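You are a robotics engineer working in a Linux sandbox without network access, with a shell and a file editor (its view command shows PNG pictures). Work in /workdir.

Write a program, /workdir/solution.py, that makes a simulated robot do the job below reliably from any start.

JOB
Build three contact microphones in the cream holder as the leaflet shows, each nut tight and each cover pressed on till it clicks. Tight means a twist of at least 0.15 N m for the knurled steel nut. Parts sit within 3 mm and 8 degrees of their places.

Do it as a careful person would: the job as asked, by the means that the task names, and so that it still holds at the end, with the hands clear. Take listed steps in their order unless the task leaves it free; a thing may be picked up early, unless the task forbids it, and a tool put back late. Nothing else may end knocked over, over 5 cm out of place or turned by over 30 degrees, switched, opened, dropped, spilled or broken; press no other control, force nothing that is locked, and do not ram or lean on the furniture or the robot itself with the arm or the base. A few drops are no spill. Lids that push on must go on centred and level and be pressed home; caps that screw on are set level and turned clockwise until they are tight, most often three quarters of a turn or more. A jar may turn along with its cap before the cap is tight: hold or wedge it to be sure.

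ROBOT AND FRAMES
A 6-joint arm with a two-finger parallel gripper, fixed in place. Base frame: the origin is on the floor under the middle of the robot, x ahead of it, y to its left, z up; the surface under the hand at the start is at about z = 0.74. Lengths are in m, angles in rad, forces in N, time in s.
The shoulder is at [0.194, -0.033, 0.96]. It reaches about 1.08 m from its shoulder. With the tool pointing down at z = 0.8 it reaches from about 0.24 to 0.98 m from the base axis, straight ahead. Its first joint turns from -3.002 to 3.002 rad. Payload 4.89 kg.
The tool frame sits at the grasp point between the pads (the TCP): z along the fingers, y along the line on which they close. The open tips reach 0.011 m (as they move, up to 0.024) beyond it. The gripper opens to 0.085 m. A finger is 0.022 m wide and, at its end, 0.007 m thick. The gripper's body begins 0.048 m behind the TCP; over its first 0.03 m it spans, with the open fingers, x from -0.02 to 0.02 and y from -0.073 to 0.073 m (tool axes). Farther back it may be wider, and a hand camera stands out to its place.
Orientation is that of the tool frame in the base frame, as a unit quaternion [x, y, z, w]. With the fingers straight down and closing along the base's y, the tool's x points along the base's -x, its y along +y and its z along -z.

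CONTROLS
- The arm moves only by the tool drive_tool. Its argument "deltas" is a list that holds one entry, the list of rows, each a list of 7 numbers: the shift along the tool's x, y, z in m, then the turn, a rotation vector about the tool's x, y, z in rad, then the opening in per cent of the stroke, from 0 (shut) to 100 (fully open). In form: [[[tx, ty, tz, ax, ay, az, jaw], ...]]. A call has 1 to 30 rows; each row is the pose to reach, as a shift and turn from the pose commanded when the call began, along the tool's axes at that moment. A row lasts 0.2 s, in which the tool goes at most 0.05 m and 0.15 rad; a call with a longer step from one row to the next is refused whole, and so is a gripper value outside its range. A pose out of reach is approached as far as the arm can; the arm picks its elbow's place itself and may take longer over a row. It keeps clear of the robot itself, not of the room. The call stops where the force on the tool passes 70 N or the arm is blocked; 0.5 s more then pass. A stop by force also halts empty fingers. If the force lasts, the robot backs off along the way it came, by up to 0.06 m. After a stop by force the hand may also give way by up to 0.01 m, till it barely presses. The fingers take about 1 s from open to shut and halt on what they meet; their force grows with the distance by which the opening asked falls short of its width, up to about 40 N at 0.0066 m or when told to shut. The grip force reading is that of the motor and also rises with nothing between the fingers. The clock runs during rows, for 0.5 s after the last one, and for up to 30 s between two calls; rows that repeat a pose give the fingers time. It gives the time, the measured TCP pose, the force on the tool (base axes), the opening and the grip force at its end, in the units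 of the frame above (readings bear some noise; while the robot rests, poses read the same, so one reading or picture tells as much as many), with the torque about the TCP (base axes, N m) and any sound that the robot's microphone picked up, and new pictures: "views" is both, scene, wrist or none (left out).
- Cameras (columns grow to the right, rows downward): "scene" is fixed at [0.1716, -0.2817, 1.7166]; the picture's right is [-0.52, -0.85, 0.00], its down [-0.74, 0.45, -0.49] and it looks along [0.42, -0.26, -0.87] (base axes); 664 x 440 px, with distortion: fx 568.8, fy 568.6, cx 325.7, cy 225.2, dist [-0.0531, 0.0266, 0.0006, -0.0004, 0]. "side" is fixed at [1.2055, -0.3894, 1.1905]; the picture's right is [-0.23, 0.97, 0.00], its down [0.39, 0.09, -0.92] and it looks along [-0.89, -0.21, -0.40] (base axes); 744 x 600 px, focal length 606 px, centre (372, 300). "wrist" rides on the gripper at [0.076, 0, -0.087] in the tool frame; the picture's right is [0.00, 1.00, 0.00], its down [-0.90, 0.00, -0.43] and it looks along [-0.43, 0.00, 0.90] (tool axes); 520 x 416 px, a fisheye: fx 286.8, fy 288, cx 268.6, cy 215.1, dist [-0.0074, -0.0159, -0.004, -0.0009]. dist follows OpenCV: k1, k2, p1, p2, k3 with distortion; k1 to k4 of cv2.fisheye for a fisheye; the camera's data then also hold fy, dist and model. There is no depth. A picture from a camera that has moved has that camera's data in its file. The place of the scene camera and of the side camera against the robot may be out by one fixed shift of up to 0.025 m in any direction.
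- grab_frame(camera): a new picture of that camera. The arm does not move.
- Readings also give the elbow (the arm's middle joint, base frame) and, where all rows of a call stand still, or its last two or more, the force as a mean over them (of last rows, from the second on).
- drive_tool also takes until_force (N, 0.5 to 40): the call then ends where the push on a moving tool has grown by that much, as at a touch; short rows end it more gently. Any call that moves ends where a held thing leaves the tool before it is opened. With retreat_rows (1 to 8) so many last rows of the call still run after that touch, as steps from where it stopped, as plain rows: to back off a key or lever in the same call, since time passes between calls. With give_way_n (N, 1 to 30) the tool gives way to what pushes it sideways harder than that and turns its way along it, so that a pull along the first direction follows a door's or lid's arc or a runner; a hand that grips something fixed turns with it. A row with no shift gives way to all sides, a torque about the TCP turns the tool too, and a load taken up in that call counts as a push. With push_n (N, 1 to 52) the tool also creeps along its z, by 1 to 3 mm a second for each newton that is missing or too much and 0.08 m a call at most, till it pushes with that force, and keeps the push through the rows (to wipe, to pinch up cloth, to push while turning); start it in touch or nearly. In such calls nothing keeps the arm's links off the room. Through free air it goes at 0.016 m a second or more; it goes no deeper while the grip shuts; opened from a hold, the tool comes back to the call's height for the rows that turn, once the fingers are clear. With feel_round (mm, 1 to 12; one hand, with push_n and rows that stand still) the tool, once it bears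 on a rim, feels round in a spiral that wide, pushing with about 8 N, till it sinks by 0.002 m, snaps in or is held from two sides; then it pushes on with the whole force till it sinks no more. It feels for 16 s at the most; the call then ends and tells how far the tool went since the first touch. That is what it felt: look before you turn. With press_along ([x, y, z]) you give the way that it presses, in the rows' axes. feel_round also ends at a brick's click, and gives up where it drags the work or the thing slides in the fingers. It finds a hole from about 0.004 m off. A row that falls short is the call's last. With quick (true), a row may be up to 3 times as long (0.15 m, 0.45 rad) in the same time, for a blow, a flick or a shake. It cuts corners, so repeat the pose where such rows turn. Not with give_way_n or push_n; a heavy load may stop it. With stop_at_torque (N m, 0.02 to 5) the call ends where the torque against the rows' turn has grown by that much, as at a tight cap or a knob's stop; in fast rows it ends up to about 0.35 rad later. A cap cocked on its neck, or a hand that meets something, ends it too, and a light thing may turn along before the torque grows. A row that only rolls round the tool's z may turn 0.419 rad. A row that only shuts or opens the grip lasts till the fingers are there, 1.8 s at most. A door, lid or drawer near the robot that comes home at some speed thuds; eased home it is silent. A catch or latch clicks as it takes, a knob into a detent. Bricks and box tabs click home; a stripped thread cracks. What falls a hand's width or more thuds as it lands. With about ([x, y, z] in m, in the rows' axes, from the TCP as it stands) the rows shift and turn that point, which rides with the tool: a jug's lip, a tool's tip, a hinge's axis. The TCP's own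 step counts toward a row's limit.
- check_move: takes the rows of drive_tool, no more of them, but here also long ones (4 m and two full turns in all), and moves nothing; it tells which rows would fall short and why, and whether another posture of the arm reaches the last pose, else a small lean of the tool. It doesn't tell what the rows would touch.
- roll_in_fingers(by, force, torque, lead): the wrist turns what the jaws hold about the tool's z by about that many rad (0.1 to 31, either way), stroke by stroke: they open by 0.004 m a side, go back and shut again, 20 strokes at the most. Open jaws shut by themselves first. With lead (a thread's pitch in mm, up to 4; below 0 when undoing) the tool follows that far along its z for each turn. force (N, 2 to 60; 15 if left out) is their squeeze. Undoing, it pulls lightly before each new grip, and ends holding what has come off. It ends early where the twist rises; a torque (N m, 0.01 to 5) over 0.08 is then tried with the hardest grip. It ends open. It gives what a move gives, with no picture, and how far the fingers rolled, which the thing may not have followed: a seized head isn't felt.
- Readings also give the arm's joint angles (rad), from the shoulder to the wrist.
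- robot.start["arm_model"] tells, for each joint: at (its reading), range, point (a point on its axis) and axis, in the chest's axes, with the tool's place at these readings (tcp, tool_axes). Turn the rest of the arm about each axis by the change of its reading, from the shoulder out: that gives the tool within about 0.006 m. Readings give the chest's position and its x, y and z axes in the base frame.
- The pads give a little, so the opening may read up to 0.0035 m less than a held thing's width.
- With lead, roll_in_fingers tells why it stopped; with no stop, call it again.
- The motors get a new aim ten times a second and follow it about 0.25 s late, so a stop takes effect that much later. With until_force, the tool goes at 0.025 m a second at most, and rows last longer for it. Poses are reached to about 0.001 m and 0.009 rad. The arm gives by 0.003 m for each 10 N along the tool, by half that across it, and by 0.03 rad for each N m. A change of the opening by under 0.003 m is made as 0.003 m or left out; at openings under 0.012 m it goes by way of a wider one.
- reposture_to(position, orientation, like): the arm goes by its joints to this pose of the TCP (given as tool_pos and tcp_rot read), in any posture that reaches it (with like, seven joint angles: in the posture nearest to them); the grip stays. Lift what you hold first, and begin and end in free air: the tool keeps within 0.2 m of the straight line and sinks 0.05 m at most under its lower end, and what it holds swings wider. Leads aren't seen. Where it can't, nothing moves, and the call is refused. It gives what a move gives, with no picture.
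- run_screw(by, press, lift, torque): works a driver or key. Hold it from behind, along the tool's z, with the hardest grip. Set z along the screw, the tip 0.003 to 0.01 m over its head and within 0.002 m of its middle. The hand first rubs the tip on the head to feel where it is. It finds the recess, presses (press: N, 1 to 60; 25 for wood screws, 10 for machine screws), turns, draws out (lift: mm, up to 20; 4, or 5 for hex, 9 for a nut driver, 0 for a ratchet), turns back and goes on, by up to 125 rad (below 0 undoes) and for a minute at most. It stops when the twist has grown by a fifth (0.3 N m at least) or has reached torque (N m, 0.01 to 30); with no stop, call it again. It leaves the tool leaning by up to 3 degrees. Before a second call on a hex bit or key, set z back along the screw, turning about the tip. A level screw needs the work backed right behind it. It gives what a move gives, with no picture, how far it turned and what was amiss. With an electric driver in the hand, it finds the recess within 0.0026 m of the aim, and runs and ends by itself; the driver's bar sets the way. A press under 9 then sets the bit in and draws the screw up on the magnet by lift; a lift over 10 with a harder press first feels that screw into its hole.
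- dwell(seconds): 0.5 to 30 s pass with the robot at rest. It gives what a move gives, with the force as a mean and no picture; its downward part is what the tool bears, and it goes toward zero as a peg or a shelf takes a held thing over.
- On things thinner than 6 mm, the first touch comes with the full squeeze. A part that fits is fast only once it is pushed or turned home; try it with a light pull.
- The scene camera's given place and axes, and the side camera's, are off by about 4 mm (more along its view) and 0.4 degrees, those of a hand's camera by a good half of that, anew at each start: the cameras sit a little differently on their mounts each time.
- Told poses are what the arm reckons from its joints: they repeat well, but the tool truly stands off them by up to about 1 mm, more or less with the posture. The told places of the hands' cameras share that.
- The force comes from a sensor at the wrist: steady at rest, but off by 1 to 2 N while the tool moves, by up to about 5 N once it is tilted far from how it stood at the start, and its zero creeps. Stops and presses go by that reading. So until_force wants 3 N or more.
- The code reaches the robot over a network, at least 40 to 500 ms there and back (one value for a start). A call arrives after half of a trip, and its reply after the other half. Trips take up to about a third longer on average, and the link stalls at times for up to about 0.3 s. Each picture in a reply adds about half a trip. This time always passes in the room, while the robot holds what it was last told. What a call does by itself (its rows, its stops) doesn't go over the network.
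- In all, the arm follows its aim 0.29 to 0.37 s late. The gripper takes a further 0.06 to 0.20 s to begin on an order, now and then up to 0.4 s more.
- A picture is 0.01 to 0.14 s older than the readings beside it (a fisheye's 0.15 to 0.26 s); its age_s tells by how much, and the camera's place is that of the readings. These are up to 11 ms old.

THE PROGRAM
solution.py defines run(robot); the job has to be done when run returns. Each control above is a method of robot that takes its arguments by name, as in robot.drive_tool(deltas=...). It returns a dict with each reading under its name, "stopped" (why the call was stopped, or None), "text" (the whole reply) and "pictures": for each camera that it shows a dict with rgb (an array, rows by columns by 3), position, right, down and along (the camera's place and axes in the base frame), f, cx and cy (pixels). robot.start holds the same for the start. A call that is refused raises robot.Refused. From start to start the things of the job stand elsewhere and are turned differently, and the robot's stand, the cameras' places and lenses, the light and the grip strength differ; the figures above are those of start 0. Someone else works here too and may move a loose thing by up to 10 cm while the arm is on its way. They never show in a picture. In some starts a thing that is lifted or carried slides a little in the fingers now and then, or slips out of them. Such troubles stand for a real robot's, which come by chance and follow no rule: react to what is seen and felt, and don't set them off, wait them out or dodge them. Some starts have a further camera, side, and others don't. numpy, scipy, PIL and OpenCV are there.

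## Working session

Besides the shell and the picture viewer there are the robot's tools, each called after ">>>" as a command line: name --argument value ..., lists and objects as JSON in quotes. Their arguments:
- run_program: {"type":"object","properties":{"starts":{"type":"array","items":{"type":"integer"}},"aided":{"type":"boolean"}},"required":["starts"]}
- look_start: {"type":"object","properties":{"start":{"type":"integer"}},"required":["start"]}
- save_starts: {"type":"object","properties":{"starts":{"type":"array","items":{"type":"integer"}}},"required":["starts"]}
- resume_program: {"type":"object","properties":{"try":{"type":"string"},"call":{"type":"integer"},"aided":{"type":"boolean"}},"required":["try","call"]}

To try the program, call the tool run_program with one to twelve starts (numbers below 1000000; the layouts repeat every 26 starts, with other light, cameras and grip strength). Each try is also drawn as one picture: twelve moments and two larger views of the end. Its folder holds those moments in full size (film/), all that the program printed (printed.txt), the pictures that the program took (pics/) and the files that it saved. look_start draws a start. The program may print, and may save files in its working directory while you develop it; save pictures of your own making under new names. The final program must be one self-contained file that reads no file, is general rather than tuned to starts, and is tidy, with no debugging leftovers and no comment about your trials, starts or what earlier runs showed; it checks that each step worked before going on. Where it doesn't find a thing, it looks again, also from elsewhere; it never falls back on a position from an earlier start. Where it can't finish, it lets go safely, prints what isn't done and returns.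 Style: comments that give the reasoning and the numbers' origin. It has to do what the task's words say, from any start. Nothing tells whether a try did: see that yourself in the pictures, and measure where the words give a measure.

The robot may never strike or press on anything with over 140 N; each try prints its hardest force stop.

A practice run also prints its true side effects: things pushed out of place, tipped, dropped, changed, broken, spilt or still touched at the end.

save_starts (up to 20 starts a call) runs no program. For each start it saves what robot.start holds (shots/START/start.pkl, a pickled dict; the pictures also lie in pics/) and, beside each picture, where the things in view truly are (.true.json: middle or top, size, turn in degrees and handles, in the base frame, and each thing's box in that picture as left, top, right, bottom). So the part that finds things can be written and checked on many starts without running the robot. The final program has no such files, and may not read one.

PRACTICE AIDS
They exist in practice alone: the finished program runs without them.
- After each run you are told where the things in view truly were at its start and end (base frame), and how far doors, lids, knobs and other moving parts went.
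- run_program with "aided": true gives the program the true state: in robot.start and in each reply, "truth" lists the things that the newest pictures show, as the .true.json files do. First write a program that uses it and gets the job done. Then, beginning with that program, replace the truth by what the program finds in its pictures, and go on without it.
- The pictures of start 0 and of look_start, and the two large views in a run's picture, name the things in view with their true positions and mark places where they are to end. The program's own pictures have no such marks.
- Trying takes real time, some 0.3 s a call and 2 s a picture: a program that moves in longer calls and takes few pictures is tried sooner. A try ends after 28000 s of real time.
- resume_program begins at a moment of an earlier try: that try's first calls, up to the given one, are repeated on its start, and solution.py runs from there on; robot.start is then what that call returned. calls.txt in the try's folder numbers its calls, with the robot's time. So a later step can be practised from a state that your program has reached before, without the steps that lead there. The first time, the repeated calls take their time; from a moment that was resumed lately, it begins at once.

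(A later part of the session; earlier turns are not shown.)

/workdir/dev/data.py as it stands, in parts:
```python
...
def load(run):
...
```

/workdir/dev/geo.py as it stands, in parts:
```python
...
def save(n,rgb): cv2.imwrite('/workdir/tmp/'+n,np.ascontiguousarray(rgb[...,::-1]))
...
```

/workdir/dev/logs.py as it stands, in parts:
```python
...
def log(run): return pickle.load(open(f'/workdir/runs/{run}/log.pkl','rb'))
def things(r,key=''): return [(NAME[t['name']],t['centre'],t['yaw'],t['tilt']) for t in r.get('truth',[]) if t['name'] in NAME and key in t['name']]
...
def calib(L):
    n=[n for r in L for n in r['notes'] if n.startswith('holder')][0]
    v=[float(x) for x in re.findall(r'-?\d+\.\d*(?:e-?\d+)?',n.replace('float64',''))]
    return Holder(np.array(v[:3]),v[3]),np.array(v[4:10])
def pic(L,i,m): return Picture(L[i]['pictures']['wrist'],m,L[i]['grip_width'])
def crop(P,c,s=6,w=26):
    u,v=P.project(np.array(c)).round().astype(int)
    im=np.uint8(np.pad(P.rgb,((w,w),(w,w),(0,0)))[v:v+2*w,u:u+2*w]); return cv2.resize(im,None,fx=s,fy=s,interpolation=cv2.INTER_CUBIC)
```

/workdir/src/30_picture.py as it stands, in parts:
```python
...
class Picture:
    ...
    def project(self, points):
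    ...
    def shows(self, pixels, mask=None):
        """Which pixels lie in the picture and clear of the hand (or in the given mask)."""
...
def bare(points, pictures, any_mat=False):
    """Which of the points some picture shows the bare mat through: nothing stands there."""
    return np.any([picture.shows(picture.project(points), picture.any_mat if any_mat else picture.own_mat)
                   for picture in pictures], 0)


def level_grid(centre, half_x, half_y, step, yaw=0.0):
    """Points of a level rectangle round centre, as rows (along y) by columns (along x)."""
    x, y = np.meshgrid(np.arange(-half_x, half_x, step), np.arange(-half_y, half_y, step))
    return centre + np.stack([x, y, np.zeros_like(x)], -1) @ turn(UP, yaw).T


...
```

View /workdir/runs/017_start10/film.png

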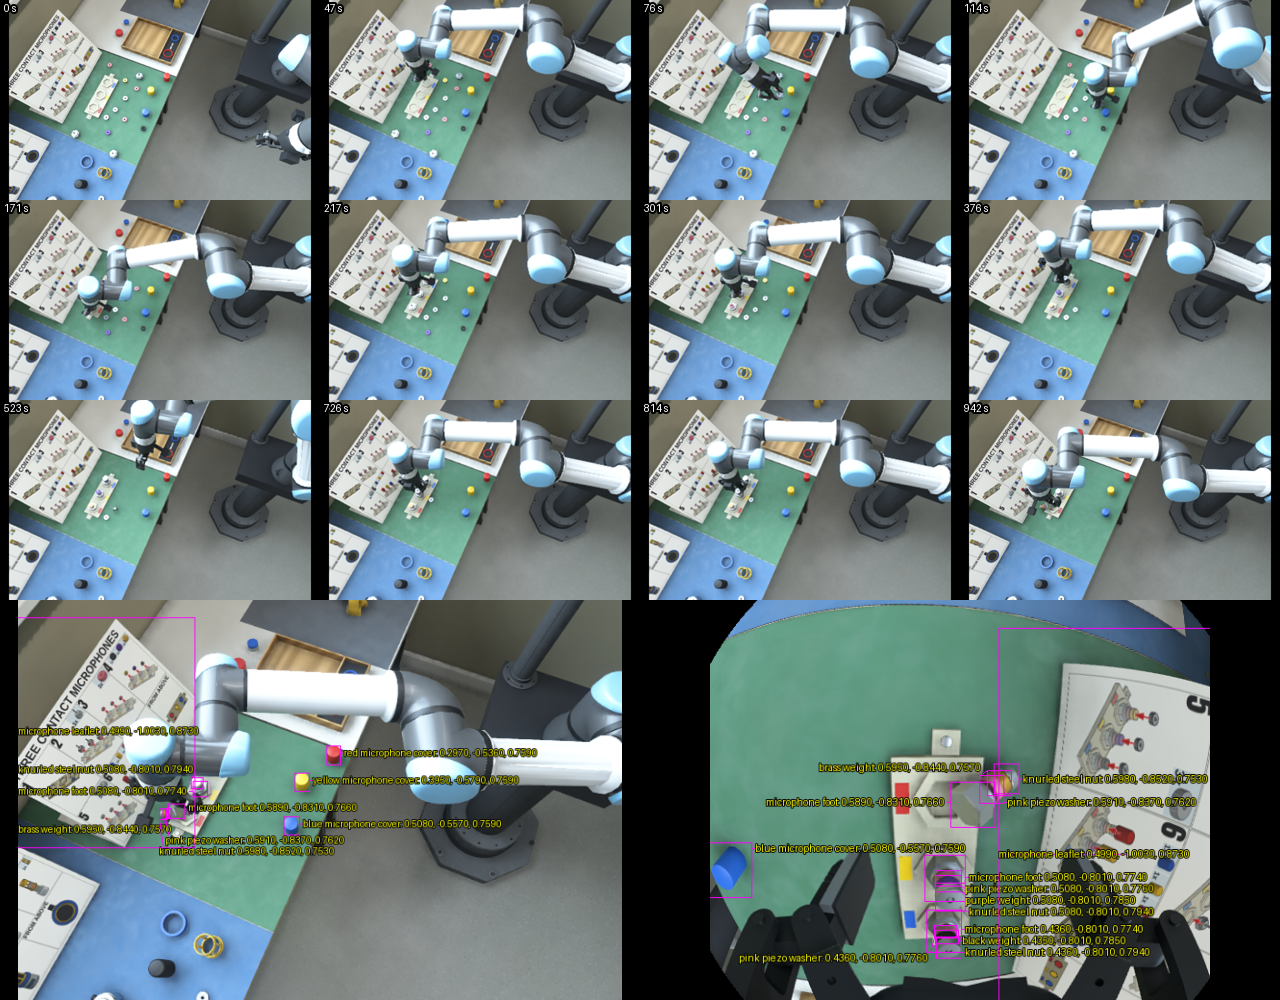

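```bash
cd /workdir && cat dev/harness.py; cat dev/logs.py | head -60; cat > /tmp/t.py <<'E'
import pickle, numpy as np
L=pickle.load(open('runs/017_start10/log.pkl','rb'))
print(type(L), len(L))
for i,e in enumerate(L):
    if i>=327:
        print(i, {k:(v if k not in('truth','pictures') else '...') for k,v in e.items()} if isinstance(e,dict) else [type(x) for x in e])
E
./py /tmp/t.py | cut -c1-1500
```

```text
import pickle, traceback, builtins
_run = run
class _Spy:
    def __init__(s, robot):
        s._r = robot; s.start = robot.start; s.Refused = robot.Refused; s.log = [dict(robot.start, call='start', notes=[])]
    def __getattr__(s, name):
        f = getattr(s._r, name)
        def g(**kw):
            r = f(**kw)
            s.log.append(dict(r, call=name, kw=kw, notes=[]))
            odd = [l for l in r['text'].split('\n') if l.startswith('heard') and 'snap' not in l]
            if odd: print('SOUND', odd)
            return r
        return g
def run(robot):
    np.set_printoptions(precision=4, suppress=True, linewidth=200)
    spy = _Spy(robot); out = open('trace.txt', 'w')
    def say(*a):
        line = ' '.join(map(str, a)); spy.log[-1]['notes'].append(line)
        out.write(f"{len(spy.log)-1} {spy.log[-1]['clock']} {line}\n"); out.flush()
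    globals()['print'] = say
    try:
        _run(spy)
    except Exception:
        say('CRASH', traceback.format_exc())
    builtins.print([n[-150:] for n in sum((r['notes'] for r in spy.log), [])[-1:]])
    pickle.dump(spy.log, open('log.pkl', 'wb'))
from data import *
def log(run): return pickle.load(open(f'/workdir/runs/{run}/log.pkl','rb'))
def things(r,key=''): return [(NAME[t['name']],t['centre'],t['yaw'],t['tilt']) for t in r.get('truth',[]) if t['name'] in NAME and key in t['name']]
import re
def calib(L):
    n=[n for r in L for n in r['notes'] if n.startswith('holder')][0]
    v=[float(x) for x in re.findall(r'-?\d+\.\d*(?:e-?\d+)?',n.replace('float64',''))]
    return Holder(np.array(v[:3]),v[3]),np.array(v[4:10])
def pic(L,i,m): return Picture(L[i]['pictures']['wrist'],m,L[i]['grip_width'])
def crop(P,c,s=6,w=26):
    u,v=P.project(np.array(c)).round().astype(int)
    im=np.uint8(np.pad(P.rgb,((w,w),(w,w),(0,0)))[v:v+2*w,u:u+2*w]); return cv2.resize(im,None,fx=s,fy=s,interpolation=cv2.INTER_CUBIC)
<class 'list'> 338
327 {'stopped': None, 'text': "clock: 924.9\ntool_pos: [0.5565, -0.7775, 0.8608]\ntcp_rot: [0.92, -0.382, 0.081, 0.033]\nforce: [0.1, 0.0, -0.7]\nmean force: [-0.09, -0.02, -0.49]\nwrist_torque: [-0.02, 0.0, 0.01]\ngrip_width: 0.0248\ngrasp_force: 17.5\njoint angles: [-1.166, 1.133, 0.0, 0.586, 1.881, 1.508, 2.77]\nelbow: [0.2182, -0.3511, 1.1411]\njoints allow a turn about the tool's z of: [0.175, -5.76]\nchest position: [0.0, 0.0, 0.9599]\nchest axes: [[1.0, 0.0, 0.0], [0.0, 1.0, 0.0], [0.0, 0.0, 1.0]]", 'clock': 924.9, 'tool_pos': [0.5565, -0.7775, 0.8608], 'tcp_rot': [0.92, -0.382, 0.081, 0.033], 'force': [0.1, 0.0, -0.7], 'mean force': [-0.09, -0.02, -0.49], 'wrist_torque': [-0.02, 0.0, 0.01], 'grip_width': 0.0248, 'grasp_force': 17.5, 'joint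 angles': [-1.166, 1.133, 0.0, 0.586, 1.881, 1.508, 2.77], 'elbow': [0.2182, -0.3511, 1.1411], "joints allow a turn about the tool's z of": [0.175, -5.76], 'chest position': [0.0, 0.0, 0.9599], 'chest axes': [[1.0, 0.0, 0.0], [0.0, 1.0, 0.0], [0.0, 0.0, 1.0]], 'truth': '...', 'pictures': '...', 'call': 'drive_tool', 'kw': {'deltas': [[[0.005878513735003127, 0.0017637003626973199, 0.0008392511505216539, -0.022730493277111043, 0.0, 0.12891103342375917, 25.41176470588236], [0.005878513735003127, 0.0017637003626973199, 0.0008392511505216539, -0.022730493277111075, -4.023027113041575e-18, 0.1289110334237594, 25.41176470588236], [0.005878513735003127, 0.0017637003626973199, 0.0008392511505216539, -0.022730493277111075, -4.023027113041575e-
328 {'stopped': None, 'text': "clock: 927.1\ntool_pos: [0.5777, -0.7969, 0.832]\ntcp_rot: [0.92, -0.382, 0.081, 0.033]\nforce: [-0.2, 0.0, -0.2]\nmean force: [-0.11, -0.17, -0.49]\nwrist_torque: [-0.01, -0.02, 0.01]\ngrip_width: 0.0248\ngrasp_force: 17.5\njoint angles: [-1.152, 1.297, 0.0, 0.328, 1.787, 1.51, 2.782]\nelbow: [0.233, -0.3709, 1.0752]\njoints allow a turn about the tool's z of: [0.175, -5.76]\nchest position: [0.0, 0.0, 0.9599]\nchest axes: [[1.0, 0.0, 0.0], [0.0, 1.0, 0.0], [0.0, 0.0, 1.0]]", 'clock': 927.1, 'tool_pos': [0.5777, -0.7969, 0.832], 'tcp_rot': [0.92, -0.382, 0.081, 0.033], 'force': [-0.2, 0.0, -0.2], 'mean force': [-0.11, -0.17, -0.49], 'wrist_torque': [-0.01, -0.02, 0.01], 'grip_width': 0.0248, 'grasp_force': 17.5, 'joint angles': [-1.152, 1.297, 0.0, 0.328, 1.787, 1.51, 2.782], 'elbow': [0.233, -0.3709, 1.0752], "joints allow a turn about the tool's z of": [0.175, -5.76], 'chest position': [0.0, 0.0, 0.9599], 'chest axes': [[1.0, 0.0, 0.0], [0.0, 1.0, 0.0], [0.0, 0.0, 1.0]], 'truth': '...', 'pictures': '...', 'call':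 'drive_tool', 'kw': {'deltas': [[[0.0, 0.0, 0.0, -0.0001836767288850548, 2.3337545162672313e-17, -3.2403769632378174e-05, 25.41176470588236], [0.0, 0.0, 0.0, -0.0001836767288850548, 2.3337545162672313e-17, -3.2403769632378174e-05, 25.41176470588236], [0.02723256653609131, -0.0009425641154216925, 0.013142703845849814, -0.00013713106260103934, -8.770969068801156e-05, -0.00029630969701296663, 25.41176470588236], [0.02723256653609131, -0
329 {'stopped': "stopped in row 7: the force on the tool changed by as much as was asked; the commanded pose now lies on the row's line, as far along as the tool got", 'text': "clock: 929.5\ntool_pos: [0.5772, -0.7976, 0.8233]\ntcp_rot: [0.92, -0.382, 0.081, 0.033]\nforce: [-0.3, -0.5, 0.4]\nwrist_torque: [0.01, -0.01, 0.0]\ngrip_width: 0.0248\ngrasp_force: 17.1\njoint angles: [-1.152, 1.302, 0.0, 0.34, 1.806, 1.51, 2.782]\nelbow: [0.2331, -0.372, 1.0731]\njoints allow a turn about the tool's z of: [0.175, -5.76]\nchest position: [0.0, 0.0, 0.9599]\nchest axes: [[1.0, 0.0, 0.0], [0.0, 1.0, 0.0], [0.0, 0.0, 1.0]]\nstopped in row 7: the force on the tool changed by as much as was asked; the commanded pose now lies on the row's line, as far along as the tool got", 'clock': 929.5, 'tool_pos': [0.5772, -0.7976, 0.8233], 'tcp_rot': [0.92, -0.382, 0.081, 0.033], 'force': [-0.3, -0.5, 0.4], 'wrist_torque': [0.01, -0.01, 0.0], 'grip_width': 0.0248, 'grasp_force': 17.1, 'joint angles': [-1.152, 1.302, 0.0, 0.34, 1.806, 1.51, 2.782], 'elbow': [0.2331, -0.372, 1.0731], "joints allow a turn about the tool's z of": [0.175, -5.76], 'chest position': [0.0, 0.0, 0.9599], 'chest axes': [[1.0, 0.0, 0.0], [0.0, 1.0, 0.0], [0.0, 0.0, 1.0]], 'stopped in row 7': "the force on the tool changed by as much as was asked; the commanded pose now lies on the row's line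, as far along as the tool got", 'truth': '...', 'pictures': '...', 'call': 'drive_tool', 'kw': {'deltas': [[[-0.0003182777437209357, 1.207
330 {'stopped': None, 'text': "clock: 930.9\ntool_pos: [0.5772, -0.7976, 0.8233]\ntcp_rot: [0.92, -0.382, 0.081, 0.033]\nforce: [-0.2, -0.3, 0.2]\nmean force: [-0.23, -0.34, 0.19]\nwrist_torque: [0.03, -0.02, 0.0]\ngrip_width: 0.038\ngrasp_force: 0.0\njoint angles: [-1.152, 1.302, 0.0, 0.34, 1.806, 1.51, 2.782]\nelbow: [0.2331, -0.372, 1.0731]\njoints allow a turn about the tool's z of: [0.175, -5.76]\nchest position: [0.0, 0.0, 0.9599]\nchest axes: [[1.0, 0.0, 0.0], [0.0, 1.0, 0.0], [0.0, 0.0, 1.0]]", 'clock': 930.9, 'tool_pos': [0.5772, -0.7976, 0.8233], 'tcp_rot': [0.92, -0.382, 0.081, 0.033], 'force': [-0.2, -0.3, 0.2], 'mean force': [-0.23, -0.34, 0.19], 'wrist_torque': [0.03, -0.02, 0.0], 'grip_width': 0.038, 'grasp_force': 0.0, 'joint angles': [-1.152, 1.302, 0.0, 0.34, 1.806, 1.51, 2.782], 'elbow': [0.2331, -0.372, 1.0731], "joints allow a turn about the tool's z of": [0.175, -5.76], 'chest position': [0.0, 0.0, 0.9599], 'chest axes': [[1.0, 0.0, 0.0], [0.0, 1.0, 0.0], [0.0, 0.0, 1.0]], 'truth': '...', 'pictures': '...', 'call': 'drive_tool', 'kw': {'deltas': [[[0.0, 0.0, 0.0, -8.341095755234203e-05, -1.6240678981223036e-17, -1.469369767033939e-05, 44.8235294117647]]], 'views': 'none'}, 'notes': [' stroke 16 175 75']}
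331 {'stopped': None, 'text': "clock: 932.1\ntool_pos: [0.5772, -0.7976, 0.8233]\ntcp_rot: [0.92, -0.382, 0.081, 0.033]\nforce: [-0.2, -0.2, 0.2]\nwrist_torque: [0.01, -0.01, -0.01]\ngrip_width: 0.0331\ngrasp_force: 0.0\njoint angles: [-1.152, 1.302, 0.0, 0.34, 1.806, 1.51, 2.782]\nelbow: [0.2331, -0.372, 1.0731]\njoints allow a turn about the tool's z of: [0.175, -5.76]\nchest position: [0.0, 0.0, 0.9599]\nchest axes: [[1.0, 0.0, 0.0], [0.0, 1.0, 0.0], [0.0, 0.0, 1.0]]", 'clock': 932.1, 'tool_pos': [0.5772, -0.7976, 0.8233], 'tcp_rot': [0.92, -0.382, 0.081, 0.033], 'force': [-0.2, -0.2, 0.2], 'wrist_torque': [0.01, -0.01, -0.01], 'grip_width': 0.0331, 'grasp_force': 0.0, 'joint angles': [-1.152, 1.302, 0.0, 0.34, 1.806, 1.51, 2.782], 'elbow': [0.2331, -0.372, 1.0731], "joints allow a turn about the tool's z of": [0.175, -5.76], 'chest position': [0.0, 0.0, 0.9599], 'chest axes': [[1.0, 0.0, 0.0], [0.0, 1.0, 0.0], [0.0, 0.0, 1.0]], 'truth': '...', 'pictures': '...', 'call': 'drive_tool', 'kw': {'deltas': [[[0.0, 0.0, 0.0, -9.978053666515879e-05, 1.2237367543797974e-17, -1.7588257812866503e-05, 38.94117647058824]]], 'views': 'none'}, 'notes': []}
332 {'stopped': None, 'text': "clock: 933.1\ntool_pos: [0.577, -0.7973, 0.8228]\ntcp_rot: [0.922, -0.383, 0.056, 0.027]\nforce: [0.2, 0.0, 0.2]\nwrist_torque: [-0.01, 0.03, 0.0]\ngrip_width: 0.0331\ngrasp_force: 0.0\njoint angles: [-1.147, 1.428, 0.0, 0.065, 1.611, 1.534, 2.784]\nelbow: [0.24, -0.3799, 1.02]\nout of reach, approached as far as the arm can: row 1 (row 1: joint 3 at its end (1 is at the shoulder); short by 0.003 m and 0.052 rad)\njoints allow a turn about the tool's z of: [0.175, -5.76]\nchest position: [0.0, 0.0001, 0.9599]\nchest axes: [[1.0, 0.0, 0.0], [0.0, 1.0, -0.0001], [0.0, 0.0001, 1.0]]", 'clock': 933.1, 'tool_pos':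 [0.577, -0.7973, 0.8228], 'tcp_rot': [0.922, -0.383, 0.056, 0.027], 'force': [0.2, 0.0, 0.2], 'wrist_torque': [-0.01, 0.03, 0.0], 'grip_width': 0.0331, 'grasp_force': 0.0, 'joint angles': [-1.147, 1.428, 0.0, 0.065, 1.611, 1.534, 2.784], 'elbow': [0.24, -0.3799, 1.02], 'out of reach, approached as far as the arm can': 'row 1 (row 1: joint 3 at its end (1 is at the shoulder); short by 0.003 m and 0.052 rad)', "joints allow a turn about the tool's z of": [0.175, -5.76], 'chest position': [0.0, 0.0001, 0.9599], 'chest axes': [[1.0, 0.0, 0.0], [0.0, 1.0, -0.0001], [0.0, 0.0001, 1.0]], 'truth': '...', 'pictures': '...', 'call': 'drive_tool', 'kw': {'deltas': [[[0.0017109742631395489, 8.35894053189648e-05, 0.0015451055930426332, -1.3315024133285778e-19, -0.11343244616772995, 2.6858615798122176e-17, 38.94117647058824], [0.0034219485262790396, 0.00
333 {'stopped': None, 'text': "clock: 934.1\ntool_pos: [0.5767, -0.796, 0.8214]\ntcp_rot: [0.927, -0.37, 0.052, 0.029]\nforce: [0.3, -0.1, 0.1]\nwrist_torque: [-0.01, 0.03, 0.0]\ngrip_width: 0.0331\ngrasp_force: 0.1\njoint angles: [-1.145, 1.41, 0.0, 0.103, 1.63, 1.541, 2.759]\nelbow: [0.2403, -0.3788, 1.028]\nout of reach, approached as far as the arm can: row 1 (row 1: joint 3 at its end (1 is at the shoulder); short by 0.003 m and 0.105 rad)\njoints allow a turn about the tool's z of: [0.175, -5.76]\nchest position: [0.0, 0.0, 0.9599]\nchest axes: [[1.0, 0.0, 0.0], [0.0, 1.0, 0.0], [0.0, 0.0, 1.0]]", 'clock': 934.1, 'tool_pos': [0.5767, -0.796, 0.8214], 'tcp_rot': [0.927, -0.37, 0.052, 0.029], 'force': [0.3, -0.1, 0.1], 'wrist_torque': [-0.01, 0.03, 0.0], 'grip_width': 0.0331, 'grasp_force': 0.1, 'joint angles': [-1.145, 1.41, 0.0, 0.103, 1.63, 1.541, 2.759], 'elbow': [0.2403, -0.3788, 1.028], 'out of reach, approached as far as the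 arm can': 'row 1 (row 1: joint 3 at its end (1 is at the shoulder); short by 0.003 m and 0.105 rad)', "joints allow a turn about the tool's z of": [0.175, -5.76], 'chest position': [0.0, 0.0, 0.9599], 'chest axes': [[1.0, 0.0, 0.0], [0.0, 1.0, 0.0], [0.0, 0.0, 1.0]], 'truth': '...', 'pictures': '...', 'call': 'drive_tool', 'kw': {'deltas': [[[0.0009912956124322947, -0.0003394301902437286, 0.0021741749688496867, -0.03196311647518412, -0.04609596316445247, -0.12392496466086153, 38.94117647058824], [0.0009195015658429557, -0.0007188881868157857, 0
334 {'stopped': None, 'text': "clock: 936.4\ntool_pos: [0.5777, -0.7928, 0.8211]\ntcp_rot: [0.979, 0.106, -0.018, 0.175]\nforce: [-0.6, -0.1, 0.3]\nwrist_torque: [0.02, -0.1, 0.04]\ngrip_width: 0.0331\ngrasp_force: 0.1\njoint angles: [-1.094, 1.187, 0.0, 0.649, 2.152, 1.73, 1.806]\nelbow: [0.2469, -0.3469, 1.1189]\njoints allow a turn about the tool's z of: [1.222, -4.712]\nchest position: [0.0, 0.0, 0.9599]\nchest axes: [[1.0, 0.0, 0.0], [0.0, 1.0, 0.0], [0.0, 0.0, 1.0]]", 'clock': 936.4, 'tool_pos': [0.5777, -0.7928, 0.8211], 'tcp_rot': [0.979, 0.106, -0.018, 0.175], 'force': [-0.6, -0.1, 0.3], 'wrist_torque': [0.02, -0.1, 0.04], 'grip_width': 0.0331, 'grasp_force': 0.1, 'joint angles': [-1.094, 1.187, 0.0, 0.649, 2.152, 1.73, 1.806], 'elbow': [0.2469, -0.3469, 1.1189], "joints allow a turn about the tool's z of": [1.222, -4.712], 'chest position': [0.0, 0.0, 0.9599], 'chest axes': [[1.0, 0.0, 0.0], [0.0, 1.0, 0.0], [0.0, 0.0, 1.0]], 'truth': '...', 'pictures': '...', 'call': 'drive_tool', 'kw': {'deltas': [[[-2.3759224716054074e-05, -0.0003857667026855402, 6.8128480565351335e-06, -0.035272864443671045, 0.0, -0.12301109693650084, 38.94117647058824], [-9.464835072882883e-05, -0.0007652247427460081, 2.713997784117297e-05, -0.07054572888734205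, 1.1399749764756843e-17, -0.24602219387300162, 38.94117647058824], [-0.00021150808778169907, -0.0011321686267095987, 6.064896822207111e-05, -0.10581859333101326, -8.890396144288258e-18, -0.369033290809503, 38.94117647058824], [-0.0003724
335 {'stopped': None, 'text': "clock: 938.0\ntool_pos: [0.5781, -0.7933, 0.8229]\ntcp_rot: [0.982, 0.111, -0.02, 0.152]\nforce: [0.5, -1.6, 3.4]\nwrist_torque: [-0.09, -0.14, 0.02]\ngrip_width: 0.0248\ngrasp_force: 17.0\njoint angles: [-1.098, 1.213, 0.0, 0.571, 2.056, 1.716, 1.799]\nelbow: [0.248, -0.3511, 1.109]\njoints allow a turn about the tool's z of: [1.222, -4.712]\nchest position: [0.0, 0.0, 0.9599]\nchest axes: [[1.0, 0.0, 0.0], [0.0, 1.0, 0.0], [0.0, 0.0, 1.0]]", 'clock': 938.0, 'tool_pos': [0.5781, -0.7933, 0.8229], 'tcp_rot': [0.982, 0.111, -0.02, 0.152], 'force': [0.5, -1.6, 3.4], 'wrist_torque': [-0.09, -0.14, 0.02], 'grip_width': 0.0248, 'grasp_force': 17.0, 'joint angles': [-1.098, 1.213, 0.0, 0.571, 2.056, 1.716, 1.799], 'elbow': [0.248, -0.3511, 1.109], "joints allow a turn about the tool's z of": [1.222, -4.712], 'chest position': [0.0, 0.0, 0.9599], 'chest axes': [[1.0, 0.0, 0.0], [0.0, 1.0, 0.0], [0.0, 0.0, 1.0]], 'truth': '...', 'pictures': '...', 'call': 'drive_tool', 'kw': {'deltas': [[[0.0, 0.0, 0.0, 0.048043538553403944, 2.917752764057168e-17, -0.01613688047229198, 26.35294117647059]]], 'views': 'none'}, 'notes': ['Stopped: row 1 steps farther than a row can; nothing moved. Not fitted: nut (red pocket), blue cover (blue pocket), yellow cover (yellow pocket), red cover (red pocket).']}
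336 {'stopped': None, 'text': "clock: 939.8\ntool_pos: [0.5679, -0.786, 0.8509]\ntcp_rot: [0.982, 0.111, -0.021, 0.148]\nforce: [-0.4, 0.1, -2.2]\nwrist_torque: [-0.01, -0.08, 0.02]\ngrip_width: 0.0239\ngrasp_force: 17.1\njoint angles: [-1.103, 1.147, 0.0, 0.628, 2.04, 1.712, 1.792]\nelbow: [0.241, -0.343, 1.1348]\njoints allow a turn about the tool's z of: [1.222, -4.712]\nchest position: [0.0, -0.0001, 0.9599]\nchest axes: [[1.0, 0.0, 0.0], [0.0, 1.0, 0.0001], [0.0, -0.0001, 1.0]]", 'clock': 939.8, 'tool_pos': [0.5679, -0.786, 0.8509], 'tcp_rot': [0.982, 0.111, -0.021, 0.148], 'force': [-0.4, 0.1, -2.2], 'wrist_torque': [-0.01, -0.08, 0.02], 'grip_width': 0.0239, 'grasp_force': 17.1, 'joint angles': [-1.103, 1.147, 0.0, 0.628, 2.04, 1.712, 1.792], 'elbow': [0.241, -0.343, 1.1348], "joints allow a turn about the tool's z of": [1.222, -4.712], 'chest position': [0.0, -0.0001, 0.9599], 'chest axes': [[1.0, 0.0, 0.0], [0.0, 1.0, 0.0001], [0.0, -0.0001, 1.0]], 'truth': '...', 'pictures': '...', 'call': 'drive_tool', 'kw': {'deltas': [[[-0.010128120293182679, 0.0, -0.030153953151883125, 0.0, 0.0, 0.0, 26.35294117647059]]], 'views': 'none'}, 'notes': []}
337 {'stopped': None, 'text': "clock: 941.4\ntool_pos: [0.5961, -0.7925, 0.8863]\ntcp_rot: [0.995, 0.032, 0.02, 0.097]\nforce: [-0.3, -0.2, 0.3]\nwrist_torque: [0.02, -0.05, -0.01]\ngrip_width: 0.0851\ngrasp_force: 0.1\njoint angles: [-1.105, 1.384, 0.0, 0.019, 1.597, 1.616, 1.967]\nelbow: [0.2542, -0.3701, 1.0392]\nout of reach, approached as far as the arm can: row 4 (row 4: joint 3 at its end (1 is at the shoulder); short by 0.011 m and 0.035 rad)\njoints allow a turn about the tool's z of: [1.047, -4.887]\nchest position: [0.0, 0.0, 0.9599]\nchest axes: [[1.0, 0.0, 0.0], [0.0, 1.0, 0.0], [0.0, 0.0, 1.0]]", 'clock': 941.4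, 'tool_pos': [0.5961, -0.7925, 0.8863], 'tcp_rot': [0.995, 0.032, 0.02, 0.097], 'force': [-0.3, -0.2, 0.3], 'wrist_torque': [0.02, -0.05, -0.01], 'grip_width': 0.0851, 'grasp_force': 0.1, 'joint angles': [-1.105, 1.384, 0.0, 0.019, 1.597, 1.616, 1.967], 'elbow': [0.2542, -0.3701, 1.0392], 'out of reach, approached as far as the arm can': 'row 4 (row 4: joint 3 at its end (1 is at the shoulder); short by 0.011 m and 0.035 rad)', "joints allow a turn about the tool's z of": [1.047, -4.887], 'chest position': [0.0, 0.0, 0.9599], 'chest axes': [[1.0, 0.0, 0.0], [0.0, 1.0, 0.0], [0.0, 0.0, 1.0]], 'truth': '...', 'pictures': '...', 'call': 'drive_tool', 'kw': {'deltas': [[[-3.713385097923157e-07, 5.177404062661935e-08, -1.0161336380512645e-06, 0.0449148535331619, 4.446923552279753e-17, -0.016413800462831453, 99.99999999999999], [-3.713385097923157e-07, 5.177404
```

```bash
cd /workdir && cat > /tmp/t.py <<'E'
import pickle, numpy as np, glob
from logs import *
for d in sorted(glob.glob('runs/017_*')+glob.glob('runs/014_*')):
    L=pickle.load(open(d+'/log.pkl','rb'))
    keys=set()
    for i,e in enumerate(L):
        for l in e['text'].split('\n'):
            if 'out of reach' in l or 'short' in l: print(d,i,l[:200])
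L=log('017_start10')
for i in range(165,226):
    print(i, L[i]['clock'], [(c,round(y),round(t)) for n,c,y,t in things(L[i],'nut') if c[2]<.79 or c[2]>.8], L[i]['notes'][-1:] if i<172 else '')
E
./py /tmp/t.py | cut -c1-300; cat src/50_parts.py
```

```text
runs/017_start10 332 out of reach, approached as far as the arm can: row 1 (row 1: joint 3 at its end (1 is at the shoulder); short by 0.003 m and 0.052 rad)
runs/017_start10 333 out of reach, approached as far as the arm can: row 1 (row 1: joint 3 at its end (1 is at the shoulder); short by 0.003 m and 0.105 rad)
runs/017_start10 337 out of reach, approached as far as the arm can: row 4 (row 4: joint 3 at its end (1 is at the shoulder); short by 0.011 m and 0.035 rad)
165 445.0 [([0.598, -0.722, 0.744], -171, 0), ([0.547, -0.7, 0.744], -20, 0)] ['plan nut 3.0 (array([ 0.547, -0.697,  0.766]), 90, 5) 105']
166 448.4 [([0.598, -0.722, 0.744], -171, 0), ([0.547, -0.7, 0.744], -20, 0)] [' look 1.0 [0.  0.1 0. ] []']
167 450.3 [([0.598, -0.722, 0.744], -171, 0), ([0.547, -0.7, 0.744], -20, 0)] []
168 453.5 [([0.598, -0.722, 0.744], -171, 0), ([0.547, -0.7, 0.744], -20, 0)] []
169 455.1 [([0.598, -0.722, 0.744], -171, 0), ([0.547, -0.7, 0.745], -19, 0)] [' seen 0.81 [ 0.08 -0.25  0.  ] 0.0']
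170 456.9 [([0.598, -0.722, 0.744], -171, 0), ([0.545, -0.699, 0.752], -58, 90)] [' again 0.0216 [ 0.5247 -0.7656  0.8566]']
171 460.4 [([0.598, -0.722, 0.744], -171, 0), ([0.545, -0.699, 0.752], -58, 90)] []
172 463.2 [([0.598, -0.722, 0.744], -171, 0), ([0.545, -0.699, 0.752], -58, 90)] 
173 466.1 [([0.598, -0.722, 0.744], -171, 0), ([0.545, -0.699, 0.752], -58, 90)] 
174 468.7 [([0.598, -0.722, 0.744], -171, 0), ([0.545, -0.699, 0.752], -58, 90)] 
175 471.5 [([0.598, -0.722, 0.744], -171, 0), ([0.545, -0.699, 0.752], -58, 90)] 
176 474.4 [([0.598, -0.722, 0.744], -171, 0), ([0.545, -0.699, 0.752], -58, 90)] 
177 481.1 [([0.598, -0.722, 0.744], -171, 0), ([0.545, -0.699, 0.752], -58, 90)] 
178 484.0 [([0.598, -0.722, 0.744], -171, 0), ([0.545, -0.699, 0.752], -58, 90)] 
179 486.8 [([0.598, -0.722, 0.744], -171, 0), ([0.545, -0.699, 0.752], -58, 90)] 
180 489.5 [([0.598, -0.722, 0.744], -171, 0), ([0.545, -0.699, 0.752], -58, 90)] 
181 492.3 [([0.598, -0.722, 0.744], -171, 0), ([0.545, -0.699, 0.752], -58, 90)] 
182 495.2 [([0.598, -0.722, 0.744], -171, 0), ([0.545, -0.699, 0.752], -58, 90)] 
183 502.4 [([0.598, -0.722, 0.744], -171, 0), ([0.545, -0.699, 0.752], -58, 90)] 
184 505.3 [([0.598, -0.722, 0.744], -171, 0), ([0.545, -0.699, 0.752], -58, 90)] 
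185 508.1 [([0.598, -0.722, 0.744], -171, 0), ([0.545, -0.699, 0.752], -58, 90)] 
186 510.8 [([0.598, -0.722, 0.744], -171, 0), ([0.545, -0.699, 0.752], -58, 90)] 
187 513.6 [([0.598, -0.722, 0.744], -171, 0), ([0.545, -0.699, 0.752], -58, 90)] 
188 516.5 [([0.598, -0.722, 0.744], -171, 0), ([0.545, -0.699, 0.752], -58, 90)] 
189 523.0 [([0.598, -0.722, 0.744], -171, 0), ([0.545, -0.699, 0.752], -58, 90)] 
190 525.9 [([0.598, -0.722, 0.744], -171, 0), ([0.545, -0.699, 0.752], -58, 90)] 
191 528.7 [([0.598, -0.722, 0.744], -171, 0), ([0.545, -0.699, 0.752], -58, 90)] 
192 531.3 [([0.598, -0.722, 0.744], -171, 0), ([0.545, -0.699, 0.752], -58, 90)] 
193 534.4 [([0.598, -0.722, 0.744], -171, 0), ([0.545, -0.699, 0.752], -58, 90)] 
194 537.2 [([0.598, -0.722, 0.744], -171, 0), ([0.545, -0.699, 0.752], -58, 90)] 
195 544.5 [([0.598, -0.722, 0.744], -171, 0), ([0.545, -0.699, 0.752], -58, 90)] 
196 547.4 [([0.598, -0.722, 0.744], -171, 0), ([0.545, -0.699, 0.752], -58, 90)] 
197 550.2 [([0.598, -0.722, 0.744], -171, 0), ([0.545, -0.699, 0.752], -58, 90)] 
198 552.9 [([0.598, -0.722, 0.744], -171, 0), ([0.545, -0.699, 0.752], -58, 90)] 
199 555.9 [([0.598, -0.722, 0.744], -171, 0), ([0.545, -0.699, 0.752], -58, 90)] 
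200 558.7 [([0.598, -0.722, 0.744], -171, 0), ([0.545, -0.699, 0.752], -58, 90)] 
201 566.6 [([0.598, -0.722, 0.744], -171, 0), ([0.545, -0.699, 0.752], -58, 90)] 
202 569.5 [([0.598, -0.722, 0.744], -171, 0), ([0.545, -0.699, 0.752], -58, 90)] 
203 572.3 [([0.598, -0.722, 0.744], -171, 0), ([0.545, -0.699, 0.752], -58, 90)] 
204 575.1 [([0.598, -0.722, 0.744], -171, 0), ([0.545, -0.699, 0.752], -58, 90)] 
205 577.9 [([0.598, -0.722, 0.744], -171, 0), ([0.545, -0.699, 0.752], -58, 90)] 
206 580.9 [([0.598, -0.722, 0.744], -171, 0), ([0.545, -0.699, 0.752], -58, 90)] 
207 587.7 [([0.598, -0.722, 0.744], -171, 0), ([0.545, -0.699, 0.752], -58, 90)] 
208 590.6 [([0.598, -0.722, 0.744], -171, 0), ([0.545, -0.699, 0.752], -58, 90)] 
209 593.4 [([0.598, -0.722, 0.744], -171, 0), ([0.545, -0.699, 0.752], -58, 90)] 
210 596.1 [([0.598, -0.722, 0.744], -171, 0), ([0.545, -0.699, 0.752], -58, 90)] 
211 598.9 [([0.598, -0.722, 0.744], -171, 0), ([0.545, -0.699, 0.752], -58, 90)] 
212 601.8 [([0.598, -0.722, 0.744], -171, 0), ([0.545, -0.699, 0.752], -58, 90)] 
213 610.4 [([0.598, -0.722, 0.744], -171, 0), ([0.545, -0.699, 0.752], -58, 90)] 
214 612.5 [([0.598, -0.722, 0.744], -171, 0), ([0.545, -0.699, 0.752], -58, 90)] 
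215 615.7 [([0.598, -0.722, 0.744], -171, 0), ([0.545, -0.699, 0.752], -58, 90)] 
216 617.7 [([0.598, -0.722, 0.744], -171, 0), ([0.545, -0.698, 0.752], -57, 90)] 
217 620.5 [([0.598, -0.722, 0.744], -171, 0), ([0.509, -0.741, 0.744], 35, 0)] 
218 624.3 [([0.598, -0.722, 0.744], -171, 0), ([0.509, -0.741, 0.744], 35, 0)] 
219 627.2 [([0.598, -0.722, 0.744], -171, 0), ([0.509, -0.741, 0.744], 35, 0)] 
220 630.0 [([0.598, -0.722, 0.744], -171, 0), ([0.509, -0.741, 0.744], 35, 0)] 
221 632.7 [([0.598, -0.722, 0.744], -171, 0), ([0.509, -0.741, 0.744], 35, 0)] 
222 635.5 [([0.598, -0.722, 0.744], -171, 0), ([0.509, -0.741, 0.744], 35, 0)] 
223 638.4 [([0.598, -0.722, 0.744], -171, 0), ([0.509, -0.741, 0.744], 35, 0)] 
224 643.2 [([0.598, -0.722, 0.744], -171, 0), ([0.509, -0.741, 0.744], 35, 0)] 
225 647.2 [([0.598, -0.722, 0.744], -171, 0), ([0.509, -0.741, 0.744], 35, 0)] 
# ------------------------------------------------------------------------------------ the parts

class Part(namedtuple("Part", "name at yaw lying upturned score", defaults=(0.0, False, False, 0.0))):
    """at is the place on which the part stands or lies, straight under its middle. yaw is the
    bearing of a foot's flat or, if the part is lying, of its top end. score is the share of its
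    edges that the pictures confirm."""

    @property
    def kind(self):
        return KINDS[self.name]

    @property
    def middle(self):
        return self.at + (self.kind.radius if self.lying else self.kind.middle) * UP


def listed(part, parts):
    """Whether one of the parts stands in this part's place."""
    return any(np.linalg.norm(part.at - other.at) < 8 * MM for other in parts)


def circle(radius, z, count):
    """Points, tangents and outward normals of a level circle."""
    angle = np.arange(count) * 2 * np.pi / count
    out = np.stack([np.cos(angle), np.sin(angle), 0 * angle], 1)
    return out * radius + z * UP, np.cross(UP, out), out


def hexagon(flat):
    """The same for a hexagon at height 0, without its corners."""
    _, tangents, out = (np.repeat(a, 5, 0) for a in circle(1, 0, 6))
    along = np.tile(np.linspace(-0.4, 0.4, 5), 6)[:, None]
    return (out + tangents * along) * flat, tangents, out


def part_edges(part, picture, seated=False):
    """Points (counted from part.at) and tangents of the edges that the picture can show."""
    kind = part.kind
    axes = turn(UP, part.yaw) @ turn((0, 1, 0), 90 * DEG * part.lying)
    underside = part.middle - kind.middle * axes[:, 2]
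    eye = (picture.at - underside) @ axes        # from here on in the part's own frame
    distance = np.linalg.norm(eye)

    def rims(outline, low, high):
        """The edges round the end of a prism that is nearer to the eye, and round the other."""
        points, tangents, out = outline
        near, far = (high, low) if 2 * eye[2] > low + high else (low, high)
        end_seen = abs(eye[2] - (low + high) / 2) > (high - low) / 2 + 0.1 * distance
        # A side counts where it is seen 4 pixels tall, so that its two edges are told apart.
        side = ((eye - points) * out).sum(1) * (high - low) * picture.lens["f"] / distance ** 2 > 4
        return [(points[seen] + z * UP, tangents[seen]) for z, seen in ((near, side | end_seen), (far, side))]

    def lines(starts, low, high):
        """Edges that run along the part's axis."""
        points = [start + z * UP for start in starts for z in np.linspace(low, high, 6)[1:-1]]
        return [(np.array(points), np.tile(UP, (len(points), 1)))]

    def flanks(radius, low, high):
        """The two outlines of a cylinder, where it is seen from the side."""
        if np.hypot(*eye[:2]) < 2 * radius + 0.2 * abs(eye[2]):
            return []
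        side = unit(np.cross(UP, eye)) * radius
        return lines([side, -side], low, high)

    if kind.shape == "foot":
        (points, tangents), bottom = rims(hexagon(HEX_FLAT), 0, HEX_TOP)
        edges = rims(circle(BOSS_RADIUS, 0, 24), HEX_TOP, BOSS_TOP)[:1]
        if part.lying:
            # It lies on a flat, with its x downward. Only its upper half shows, the top flat best.
            edges = [(p[p[:, 0] < 0], t[p[:, 0] < 0]) for p, t in edges + [(points, tangents), bottom]]
            edges += lines([(-HEX_FLAT, side * HEX_CORNER / 2, 0) for side in (-1, 1)], 0, HEX_TOP)
        else:
            # The boss hides the hexagon's far edges, and a pocket's rim its lower ones.
            behind = points + (eye - points) * (BOSS_TOP - HEX_TOP) / (eye[2] - HEX_TOP)
            seen = np.hypot(*behind.T[:2]) > BOSS_RADIUS + 1.5 * MM
            edges += [(points[seen], tangents[seen])] + ([] if seated else [bottom])
        edges += flanks(STUD_RADIUS, BOSS_TOP, STUD_TOP)
    else:
        edges = rims(circle(kind.radius, 0, 32), 0, kind.height)
        if kind.shape == "ring" and not part.lying:
            edges.append(circle(HOLE_RADIUS, kind.height, 12)[:2])
        else:
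            edges += flanks(kind.radius, 0, kind.height)
        if part.upturned:
            # A cover's dark mouth outdoes the edge 2 mm beside it.
            edges[0] = circle(MOUTH_RADIUS, kind.height, 32)[:2]
    points, tangents = (np.concatenate(column) @ axes.T for column in zip(*edges))
    return points + underside - part.at, tangents


def fit_part(part, pictures, seated=False):
    """Shift and turn a part till its edges lie on those in the pictures."""
    turns = part.lying or part.kind.shape == "foot"
    for reach in (3, 2, 1.5):       # pixels
        rows, errors, shown = [], [], 0
        for picture in pictures:
            points, tangents = part_edges(part, picture, seated)
            pixels, normals, height = find_edges(picture, part.at + points, tangents, reach)
            now = picture.project(part.at + points)
            shown += picture.shows(now).sum()
            # How the edges move in the picture for 1 mm along x, along y, and round the upright.
            spin = np.cross(UP, points) / part.kind.radius * turns
            slopes = [((picture.project(part.at + points + way * MM) - now) * normals).sum(1)
                      for way in (np.eye(3)[0], np.eye(3)[1], spin)]
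            rows.append(np.transpose(slopes)[height > EDGE])
            errors.append(((pixels - now) * normals).sum(1)[height > EDGE])
        rows, errors, move = np.concatenate(rows), np.concatenate(errors), np.zeros(3)
        for _ in range(6):      # reweighted, so that shadows and reflections drop out
            weight = 1 / (1 + ((errors - rows @ move) / (0.3 * reach)) ** 2)
            move = np.linalg.solve(rows.T * weight @ rows + 0.05 * np.eye(3), rows.T * weight @ errors)
        part = part._replace(at=part.at + move * (MM, MM, 0), yaw=part.yaw + move[2] * MM / part.kind.radius,
                             score=(abs(errors - rows @ move) < 0.8).sum() / max(shown, 25))
    return part


def best_fit(guesses, pictures, seated=False):
    return max((fit_part(guess, pictures, seated) for guess in guesses), key=lambda part: part.score)


def clear_views(part, pictures):
    """Those pictures in which nothing hides the part: it fits nearly as well as in the best."""
    scores = [fit_part(part, [picture]).score for picture in pictures]
    return [picture for picture, score in zip(pictures, scores) if score >= 0.6 * max(scores)]


def roundness(pictures, grid, radius):
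    """For each point of a level grid, how well a circle round it runs along edges: 1 at best."""
    step = np.linalg.norm(grid[0, 1] - grid[0, 0])
    size = int(radius / step) + 3
    z = np.add.outer(1j * np.arange(-size, size + 1), np.arange(-size, size + 1))
    band = np.exp(-((abs(z) * step - radius) / (0.7 * MM)) ** 2)
    # With doubled angles, a step from dark to light counts like one from light to dark.
    kernel = band / band.sum() * np.exp(2j * np.angle(z))
    total, views = 0.0, 0.0
    for picture in pictures:
        pixels = picture.project(grid)
        shown = picture.shows(pixels).astype(np.float32)
        flat = cv2.GaussianBlur(log_colour(picture.colours(pixels)), (0, 0), 0.8)
        slope = cv2.Sobel(flat, -1, 1, 0) + 1j * cv2.Sobel(flat, -1, 0, 1)
        field = (slope ** 2).sum(2) / ((abs(slope) ** 2).sum(2) + 0.5) * shown
        total += cv2.filter2D(field.real, -1, kernel.real) + cv2.filter2D(field.imag, -1, kernel.imag)
        views += cv2.filter2D(shown, -1, abs(kernel))
    return total / np.maximum(views, 1.0)


def name_by_colour(part, pictures):
    """The kind of this shape whose colours are nearest to the part's."""
    kind, tops, sides = part.kind, [], []
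    rim, _, out = circle(kind.radius, kind.height / 2, 32)
    for picture in pictures:
        eye = picture.at - part.at
        tops.append(np.median(picture.colours(picture.project(part.at + circle(7 * MM, kind.height, 16)[0])), 0))
        tall = ((eye - rim) * out).sum(1) / (eye @ eye) * kind.height * picture.lens["f"] > 3
        sides += list(picture.colours(picture.project(part.at + rim))[tall])

    def gap(seen, typical):
        step = log_colour(seen) - log_colour(typical)
        return np.sum((step - 0.7 * step.mean()) ** 2)       # the hue says more than the brightness

    # Tops mirror the lamps and often burn out to white: the darkest view is the truest. Sides
    # never do, so they count threefold.
    top = min(tops, key=np.sum)
    return min((name for name, other in KINDS.items() if other.shape == kind.shape), key=lambda name: (
        gap(top, KINDS[name].top) + (3 * gap(np.median(sides, 0), KINDS[name].side) if sides else 0)))


SURE = 0.58      # a part matches some 0.7 to 0.95 of its edges, other round things under 0.5


def find_parts(pictures, centre, half_x, half_y, yaw=0.0):
    """All standing parts on a rectangle of the table, the clearest first."""
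    found = []
    # For each shape: the circle by which it is spotted (radius, height), and the models to fit.
    for radius, z, models in (
            (16.8 * MM, HEX_TOP, [Part("foot", centre, angle * DEG) for angle in (0, 15, 30, 45)]),
            (11.5 * MM, 9 * MM, [Part(name, centre) for name in ("piezo washer", "brass weight", "nut")]),
            (16.3 * MM, 38 * MM, [Part("red cover", centre, upturned=way) for way in (False, True)])):
        grid = level_grid(centre + z * UP, half_x, half_y, 1.2 * MM, yaw)
        score = roundness(pictures, grid, radius)
        for top in grid[(score == cv2.dilate(score, np.ones((13, 13)))) & (score > 0.3)]:
            views = [picture for picture in pictures if picture.shows(picture.project(top))]
            if not views:
                continue
            part = best_fit((model._replace(at=top - z * UP) for model in models), views)
            if part.score > SURE - 0.1:
                views = clear_views(part, views)
                found.append(fit_part(part._replace(name=name_by_colour(part, views)), views))
    found = sorted((part for part in found if part.score > SURE), key=lambda part: -part.score)
    return [part for k, part in enumerate(found)
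            if all(np.linalg.norm(part.at - other.at) > 18 * MM for other in found[:k])]


def find_lying(name, pictures, known, holder):
    """A part of this name that lies on its side; None if there is none."""
    kind, step = KINDS[name], 2 * MM
    # The search stays 40 mm short of the leaflet, so that each find can be looked at from above.
    grid = level_grid(holder.place((0, 0.15, kind.radius)), 0.36, 0.23, step, holder.yaw)
    covered = ~bare(grid, pictures) & ~holder.covers(grid, TAB + 3 * MM)
    for part in known:
        covered &= np.linalg.norm((grid - part.at)[..., :2], axis=-1) > part.kind.radius + 4 * MM
    patch = level_grid(np.zeros(3), 50 * MM, 50 * MM + step, step, holder.yaw)
    headings, scores = np.arange(0, 360, 15) * DEG, []
    for heading in headings:
        # The part's section hides the mat, and a band round it does not. A foot's slanting flats
        # mirror the mat, so it counts as no wider than its boss.
        along, across, _ = np.moveaxis(patch @ turn(UP, heading), -1, 0)
        along = along + kind.middle
        radius = np.where(along > BOSS_TOP, STUD_RADIUS, BOSS_RADIUS) if kind.shape == "foot" else kind.radius
        inside = np.uint8((abs(across) <= radius) & (along >= 0) & (along <= kind.height))
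        band = cv2.dilate(inside, np.ones((11, 11))) - cv2.dilate(inside, np.ones((5, 5)))
        scores.append(cv2.filter2D(np.float32(covered), -1, inside / inside.sum() - band / band.sum()))
    score, heading = cv2.blur(np.max(scores, 0), (3, 3)), headings[np.argmax(scores, 0)]
    peaks = score == cv2.dilate(score, np.ones((11, 11)))
    found = []
    for _, middle, bearing in sorted(zip(score[peaks], grid[peaks], heading[peaks]), key=lambda peak: -peak[0])[:20]:
        views = [picture for picture in pictures if picture.shows(picture.project(middle))]
        if views:
            found.append(best_fit((Part(name, middle - kind.radius * UP + shift, bearing + swing * DEG, lying=True)
                                   for shift in circle(2.5 * MM, 0, 4)[0] for swing in (-12, 0, 12)), views))
    print(" lying", [(p.at.round(3).tolist(), round(p.yaw / DEG), round(float(p.score), 2)) for p in found[:5]]) #dbg
    # Mirroring steel matches only 0.55 to 0.65 of its edges; the holder's pockets match up to 0.43.
    return max((part for part in found if part.score > 0.48), key=lambda part: part.score, default=None)


# Upside down, a ring's hole looks 0.3 to 0.5 mm wider; two looks at one side differ by under 0.1.
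WIDER = 0.18 * MM


def hole_radius(part, picture):
    """The radius at which a ring's top is half way from the dark of its hole to its own colour."""
    radii = np.arange(0, 6.5, 0.1) * MM
    points = part.at + part.kind.height * UP + radii[:, None, None] * circle(1, 0, 48)[2]
    # Blur mixes the light itself, before the camera's gamma; the darkest channel burns out last.
    light = ((picture.colours(picture.project(points)) / 255) ** 2.2).mean(1)
    light = light[:, light[-1].argmin()]
    dark, top = light[:20].min(), light[-10:].mean()
    return radii[15] + 0.1 * MM * np.clip(4.5 - 8 * (light[15:] - dark) / max(top - dark, 1e-4), 0, 1).sum()
```

```bash
cd /workdir && cat src/30_picture.py | sed -n 60,131p; cat > /tmp/t.py <<'E'
from logs import *
L=log('017_start10'); H,m=calib(L)
rows=[]
for a in (171,177,183,207):
    V=[pic(L,i,m) for i in range(a,a+6)]
    c=np.array([.545,-.699,.752])
    tiles=[crop(P,c,4,26) if P.shows(P.project(c)) else np.zeros((208,208,3),np.uint8) for P in V]
    g=level_grid(c,.05,.05,.002,0)
    cov=~bare(g,V)
    tiles.append(cv2.resize(np.uint8(cov*255),(208,208),interpolation=0)[...,None].repeat(3,2))
    rows.append(np.hstack(tiles))
from PIL import Image
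Image.fromarray(np.vstack(rows)).save('tmp/a.png')
E
./py /tmp/t.py
```

```text
            angle = np.minimum(np.arctan2(r, z), 1.3)
            scale = angle * np.polyval([*lens["dist"][::-1], 1], angle ** 2) / r
            u, v = x * scale, y * scale
        else:
            u, v = x / np.maximum(z, 1e-3), y / np.maximum(z, 1e-3)
            k1, k2, p1, p2, k3 = lens.get("dist", np.zeros(5))
            r2 = np.minimum(u * u + v * v, 1.0)
            scale = np.polyval([k3, k2, k1, 1], r2)
            u, v = (u * scale + 2 * p1 * u * v + p2 * (r2 + 2 * u * u),
                    v * scale + 2 * p2 * u * v + p1 * (r2 + 2 * v * v))
        return np.stack([lens["f"] * u + lens["cx"], lens.get("fy", lens["f"]) * v + lens["cy"]], -1)

    def colours(self, pixels, image=None):
        """The picture (or an image of its size) at pixels of any shape."""
        image = self.rgb if image is None else image
        flat = np.clip(pixels, -9, 9999).astype(np.float32).reshape(pixels.shape[0], -1, 2)
        found = cv2.remap(image, flat, None, cv2.INTER_LINEAR, borderMode=cv2.BORDER_REPLICATE)
        return found.reshape(pixels.shape[:-1] + image.shape[2:])

    def shows(self, pixels, mask=None):
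        """Which pixels lie in the picture and clear of the hand (or in the given mask)."""
        mask = self.clear if mask is None else mask
        column, row = np.moveaxis(np.rint(np.clip(pixels, -9, 9999)).astype(int), -1, 0)
        height, width = mask.shape
        inside = (column >= 0) & (column < width) & (row >= 0) & (row < height)
        return inside & mask[np.clip(row, 0, height - 1), np.clip(column, 0, width - 1)]


def bare(points, pictures, any_mat=False):
    """Which of the points some picture shows the bare mat through: nothing stands there."""
    return np.any([picture.shows(picture.project(points), picture.any_mat if any_mat else picture.own_mat)
                   for picture in pictures], 0)


def level_grid(centre, half_x, half_y, step, yaw=0.0):
    """Points of a level rectangle round centre, as rows (along y) by columns (along x)."""
    x, y = np.meshgrid(np.arange(-half_x, half_x, step), np.arange(-half_y, half_y, step))
    return centre + np.stack([x, y, np.zeros_like(x)], -1) @ turn(UP, yaw).T


def log_colour(rgb):
    """Logarithms turn light level and colour cast into offsets; the 12 quiets the noise in the dark."""
    return np.log(np.asarray(rgb, np.float32) + 12)


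def find_edges(picture, points, tangents, reach):
    """For model edge points, the strongest step in colour within reach pixels across each.

    Returns the pixels of the steps, the unit normals in the picture, and the steps' heights
    (0 where there is no step or the hand hides the point).
    """
    pixels = picture.project(points)
    along = unit(picture.project(points + 0.1 * MM * tangents) - pixels)
    normals = along[:, ::-1] * (1, -1)
    offsets = np.arange(-reach - 1, reach + 1.01, 0.25)
    samples = (pixels[:, None, None] + normals[:, None, None] * offsets[:, None, None]
               + along[:, None, None] * np.array([-1.0, 0.0, 1.0])[:, None])
    profile = picture.colours(samples).mean(2)
    # The difference over 1.5 pixels, about the width of a sharp edge.
    steps = np.linalg.norm(profile[:, 6:] - profile[:, :-6], axis=2)
    index, best = np.arange(len(points)), steps[:, 1:-1].argmax(1) + 1
    before, peak, after = (steps[index, best + k] for k in (-1, 0, 1))
    offset = offsets[3:-3][best] + 0.125 * (before - after) / np.minimum(before - 2 * peak + after, -1e-3)
    seen = (peak >= before) & (peak >= after) & picture.shows(pixels)
    # Steps count against the local brightness, so that shaded edges weigh like lit ones.
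    height = peak / (profile[index, best + 3].mean(1) + 40)
    return pixels + normals * np.clip(offset, -reach, reach)[:, None], normals, height * seen


EDGE = 0.09      # the least relative step that stands out from the cameras' grain
```

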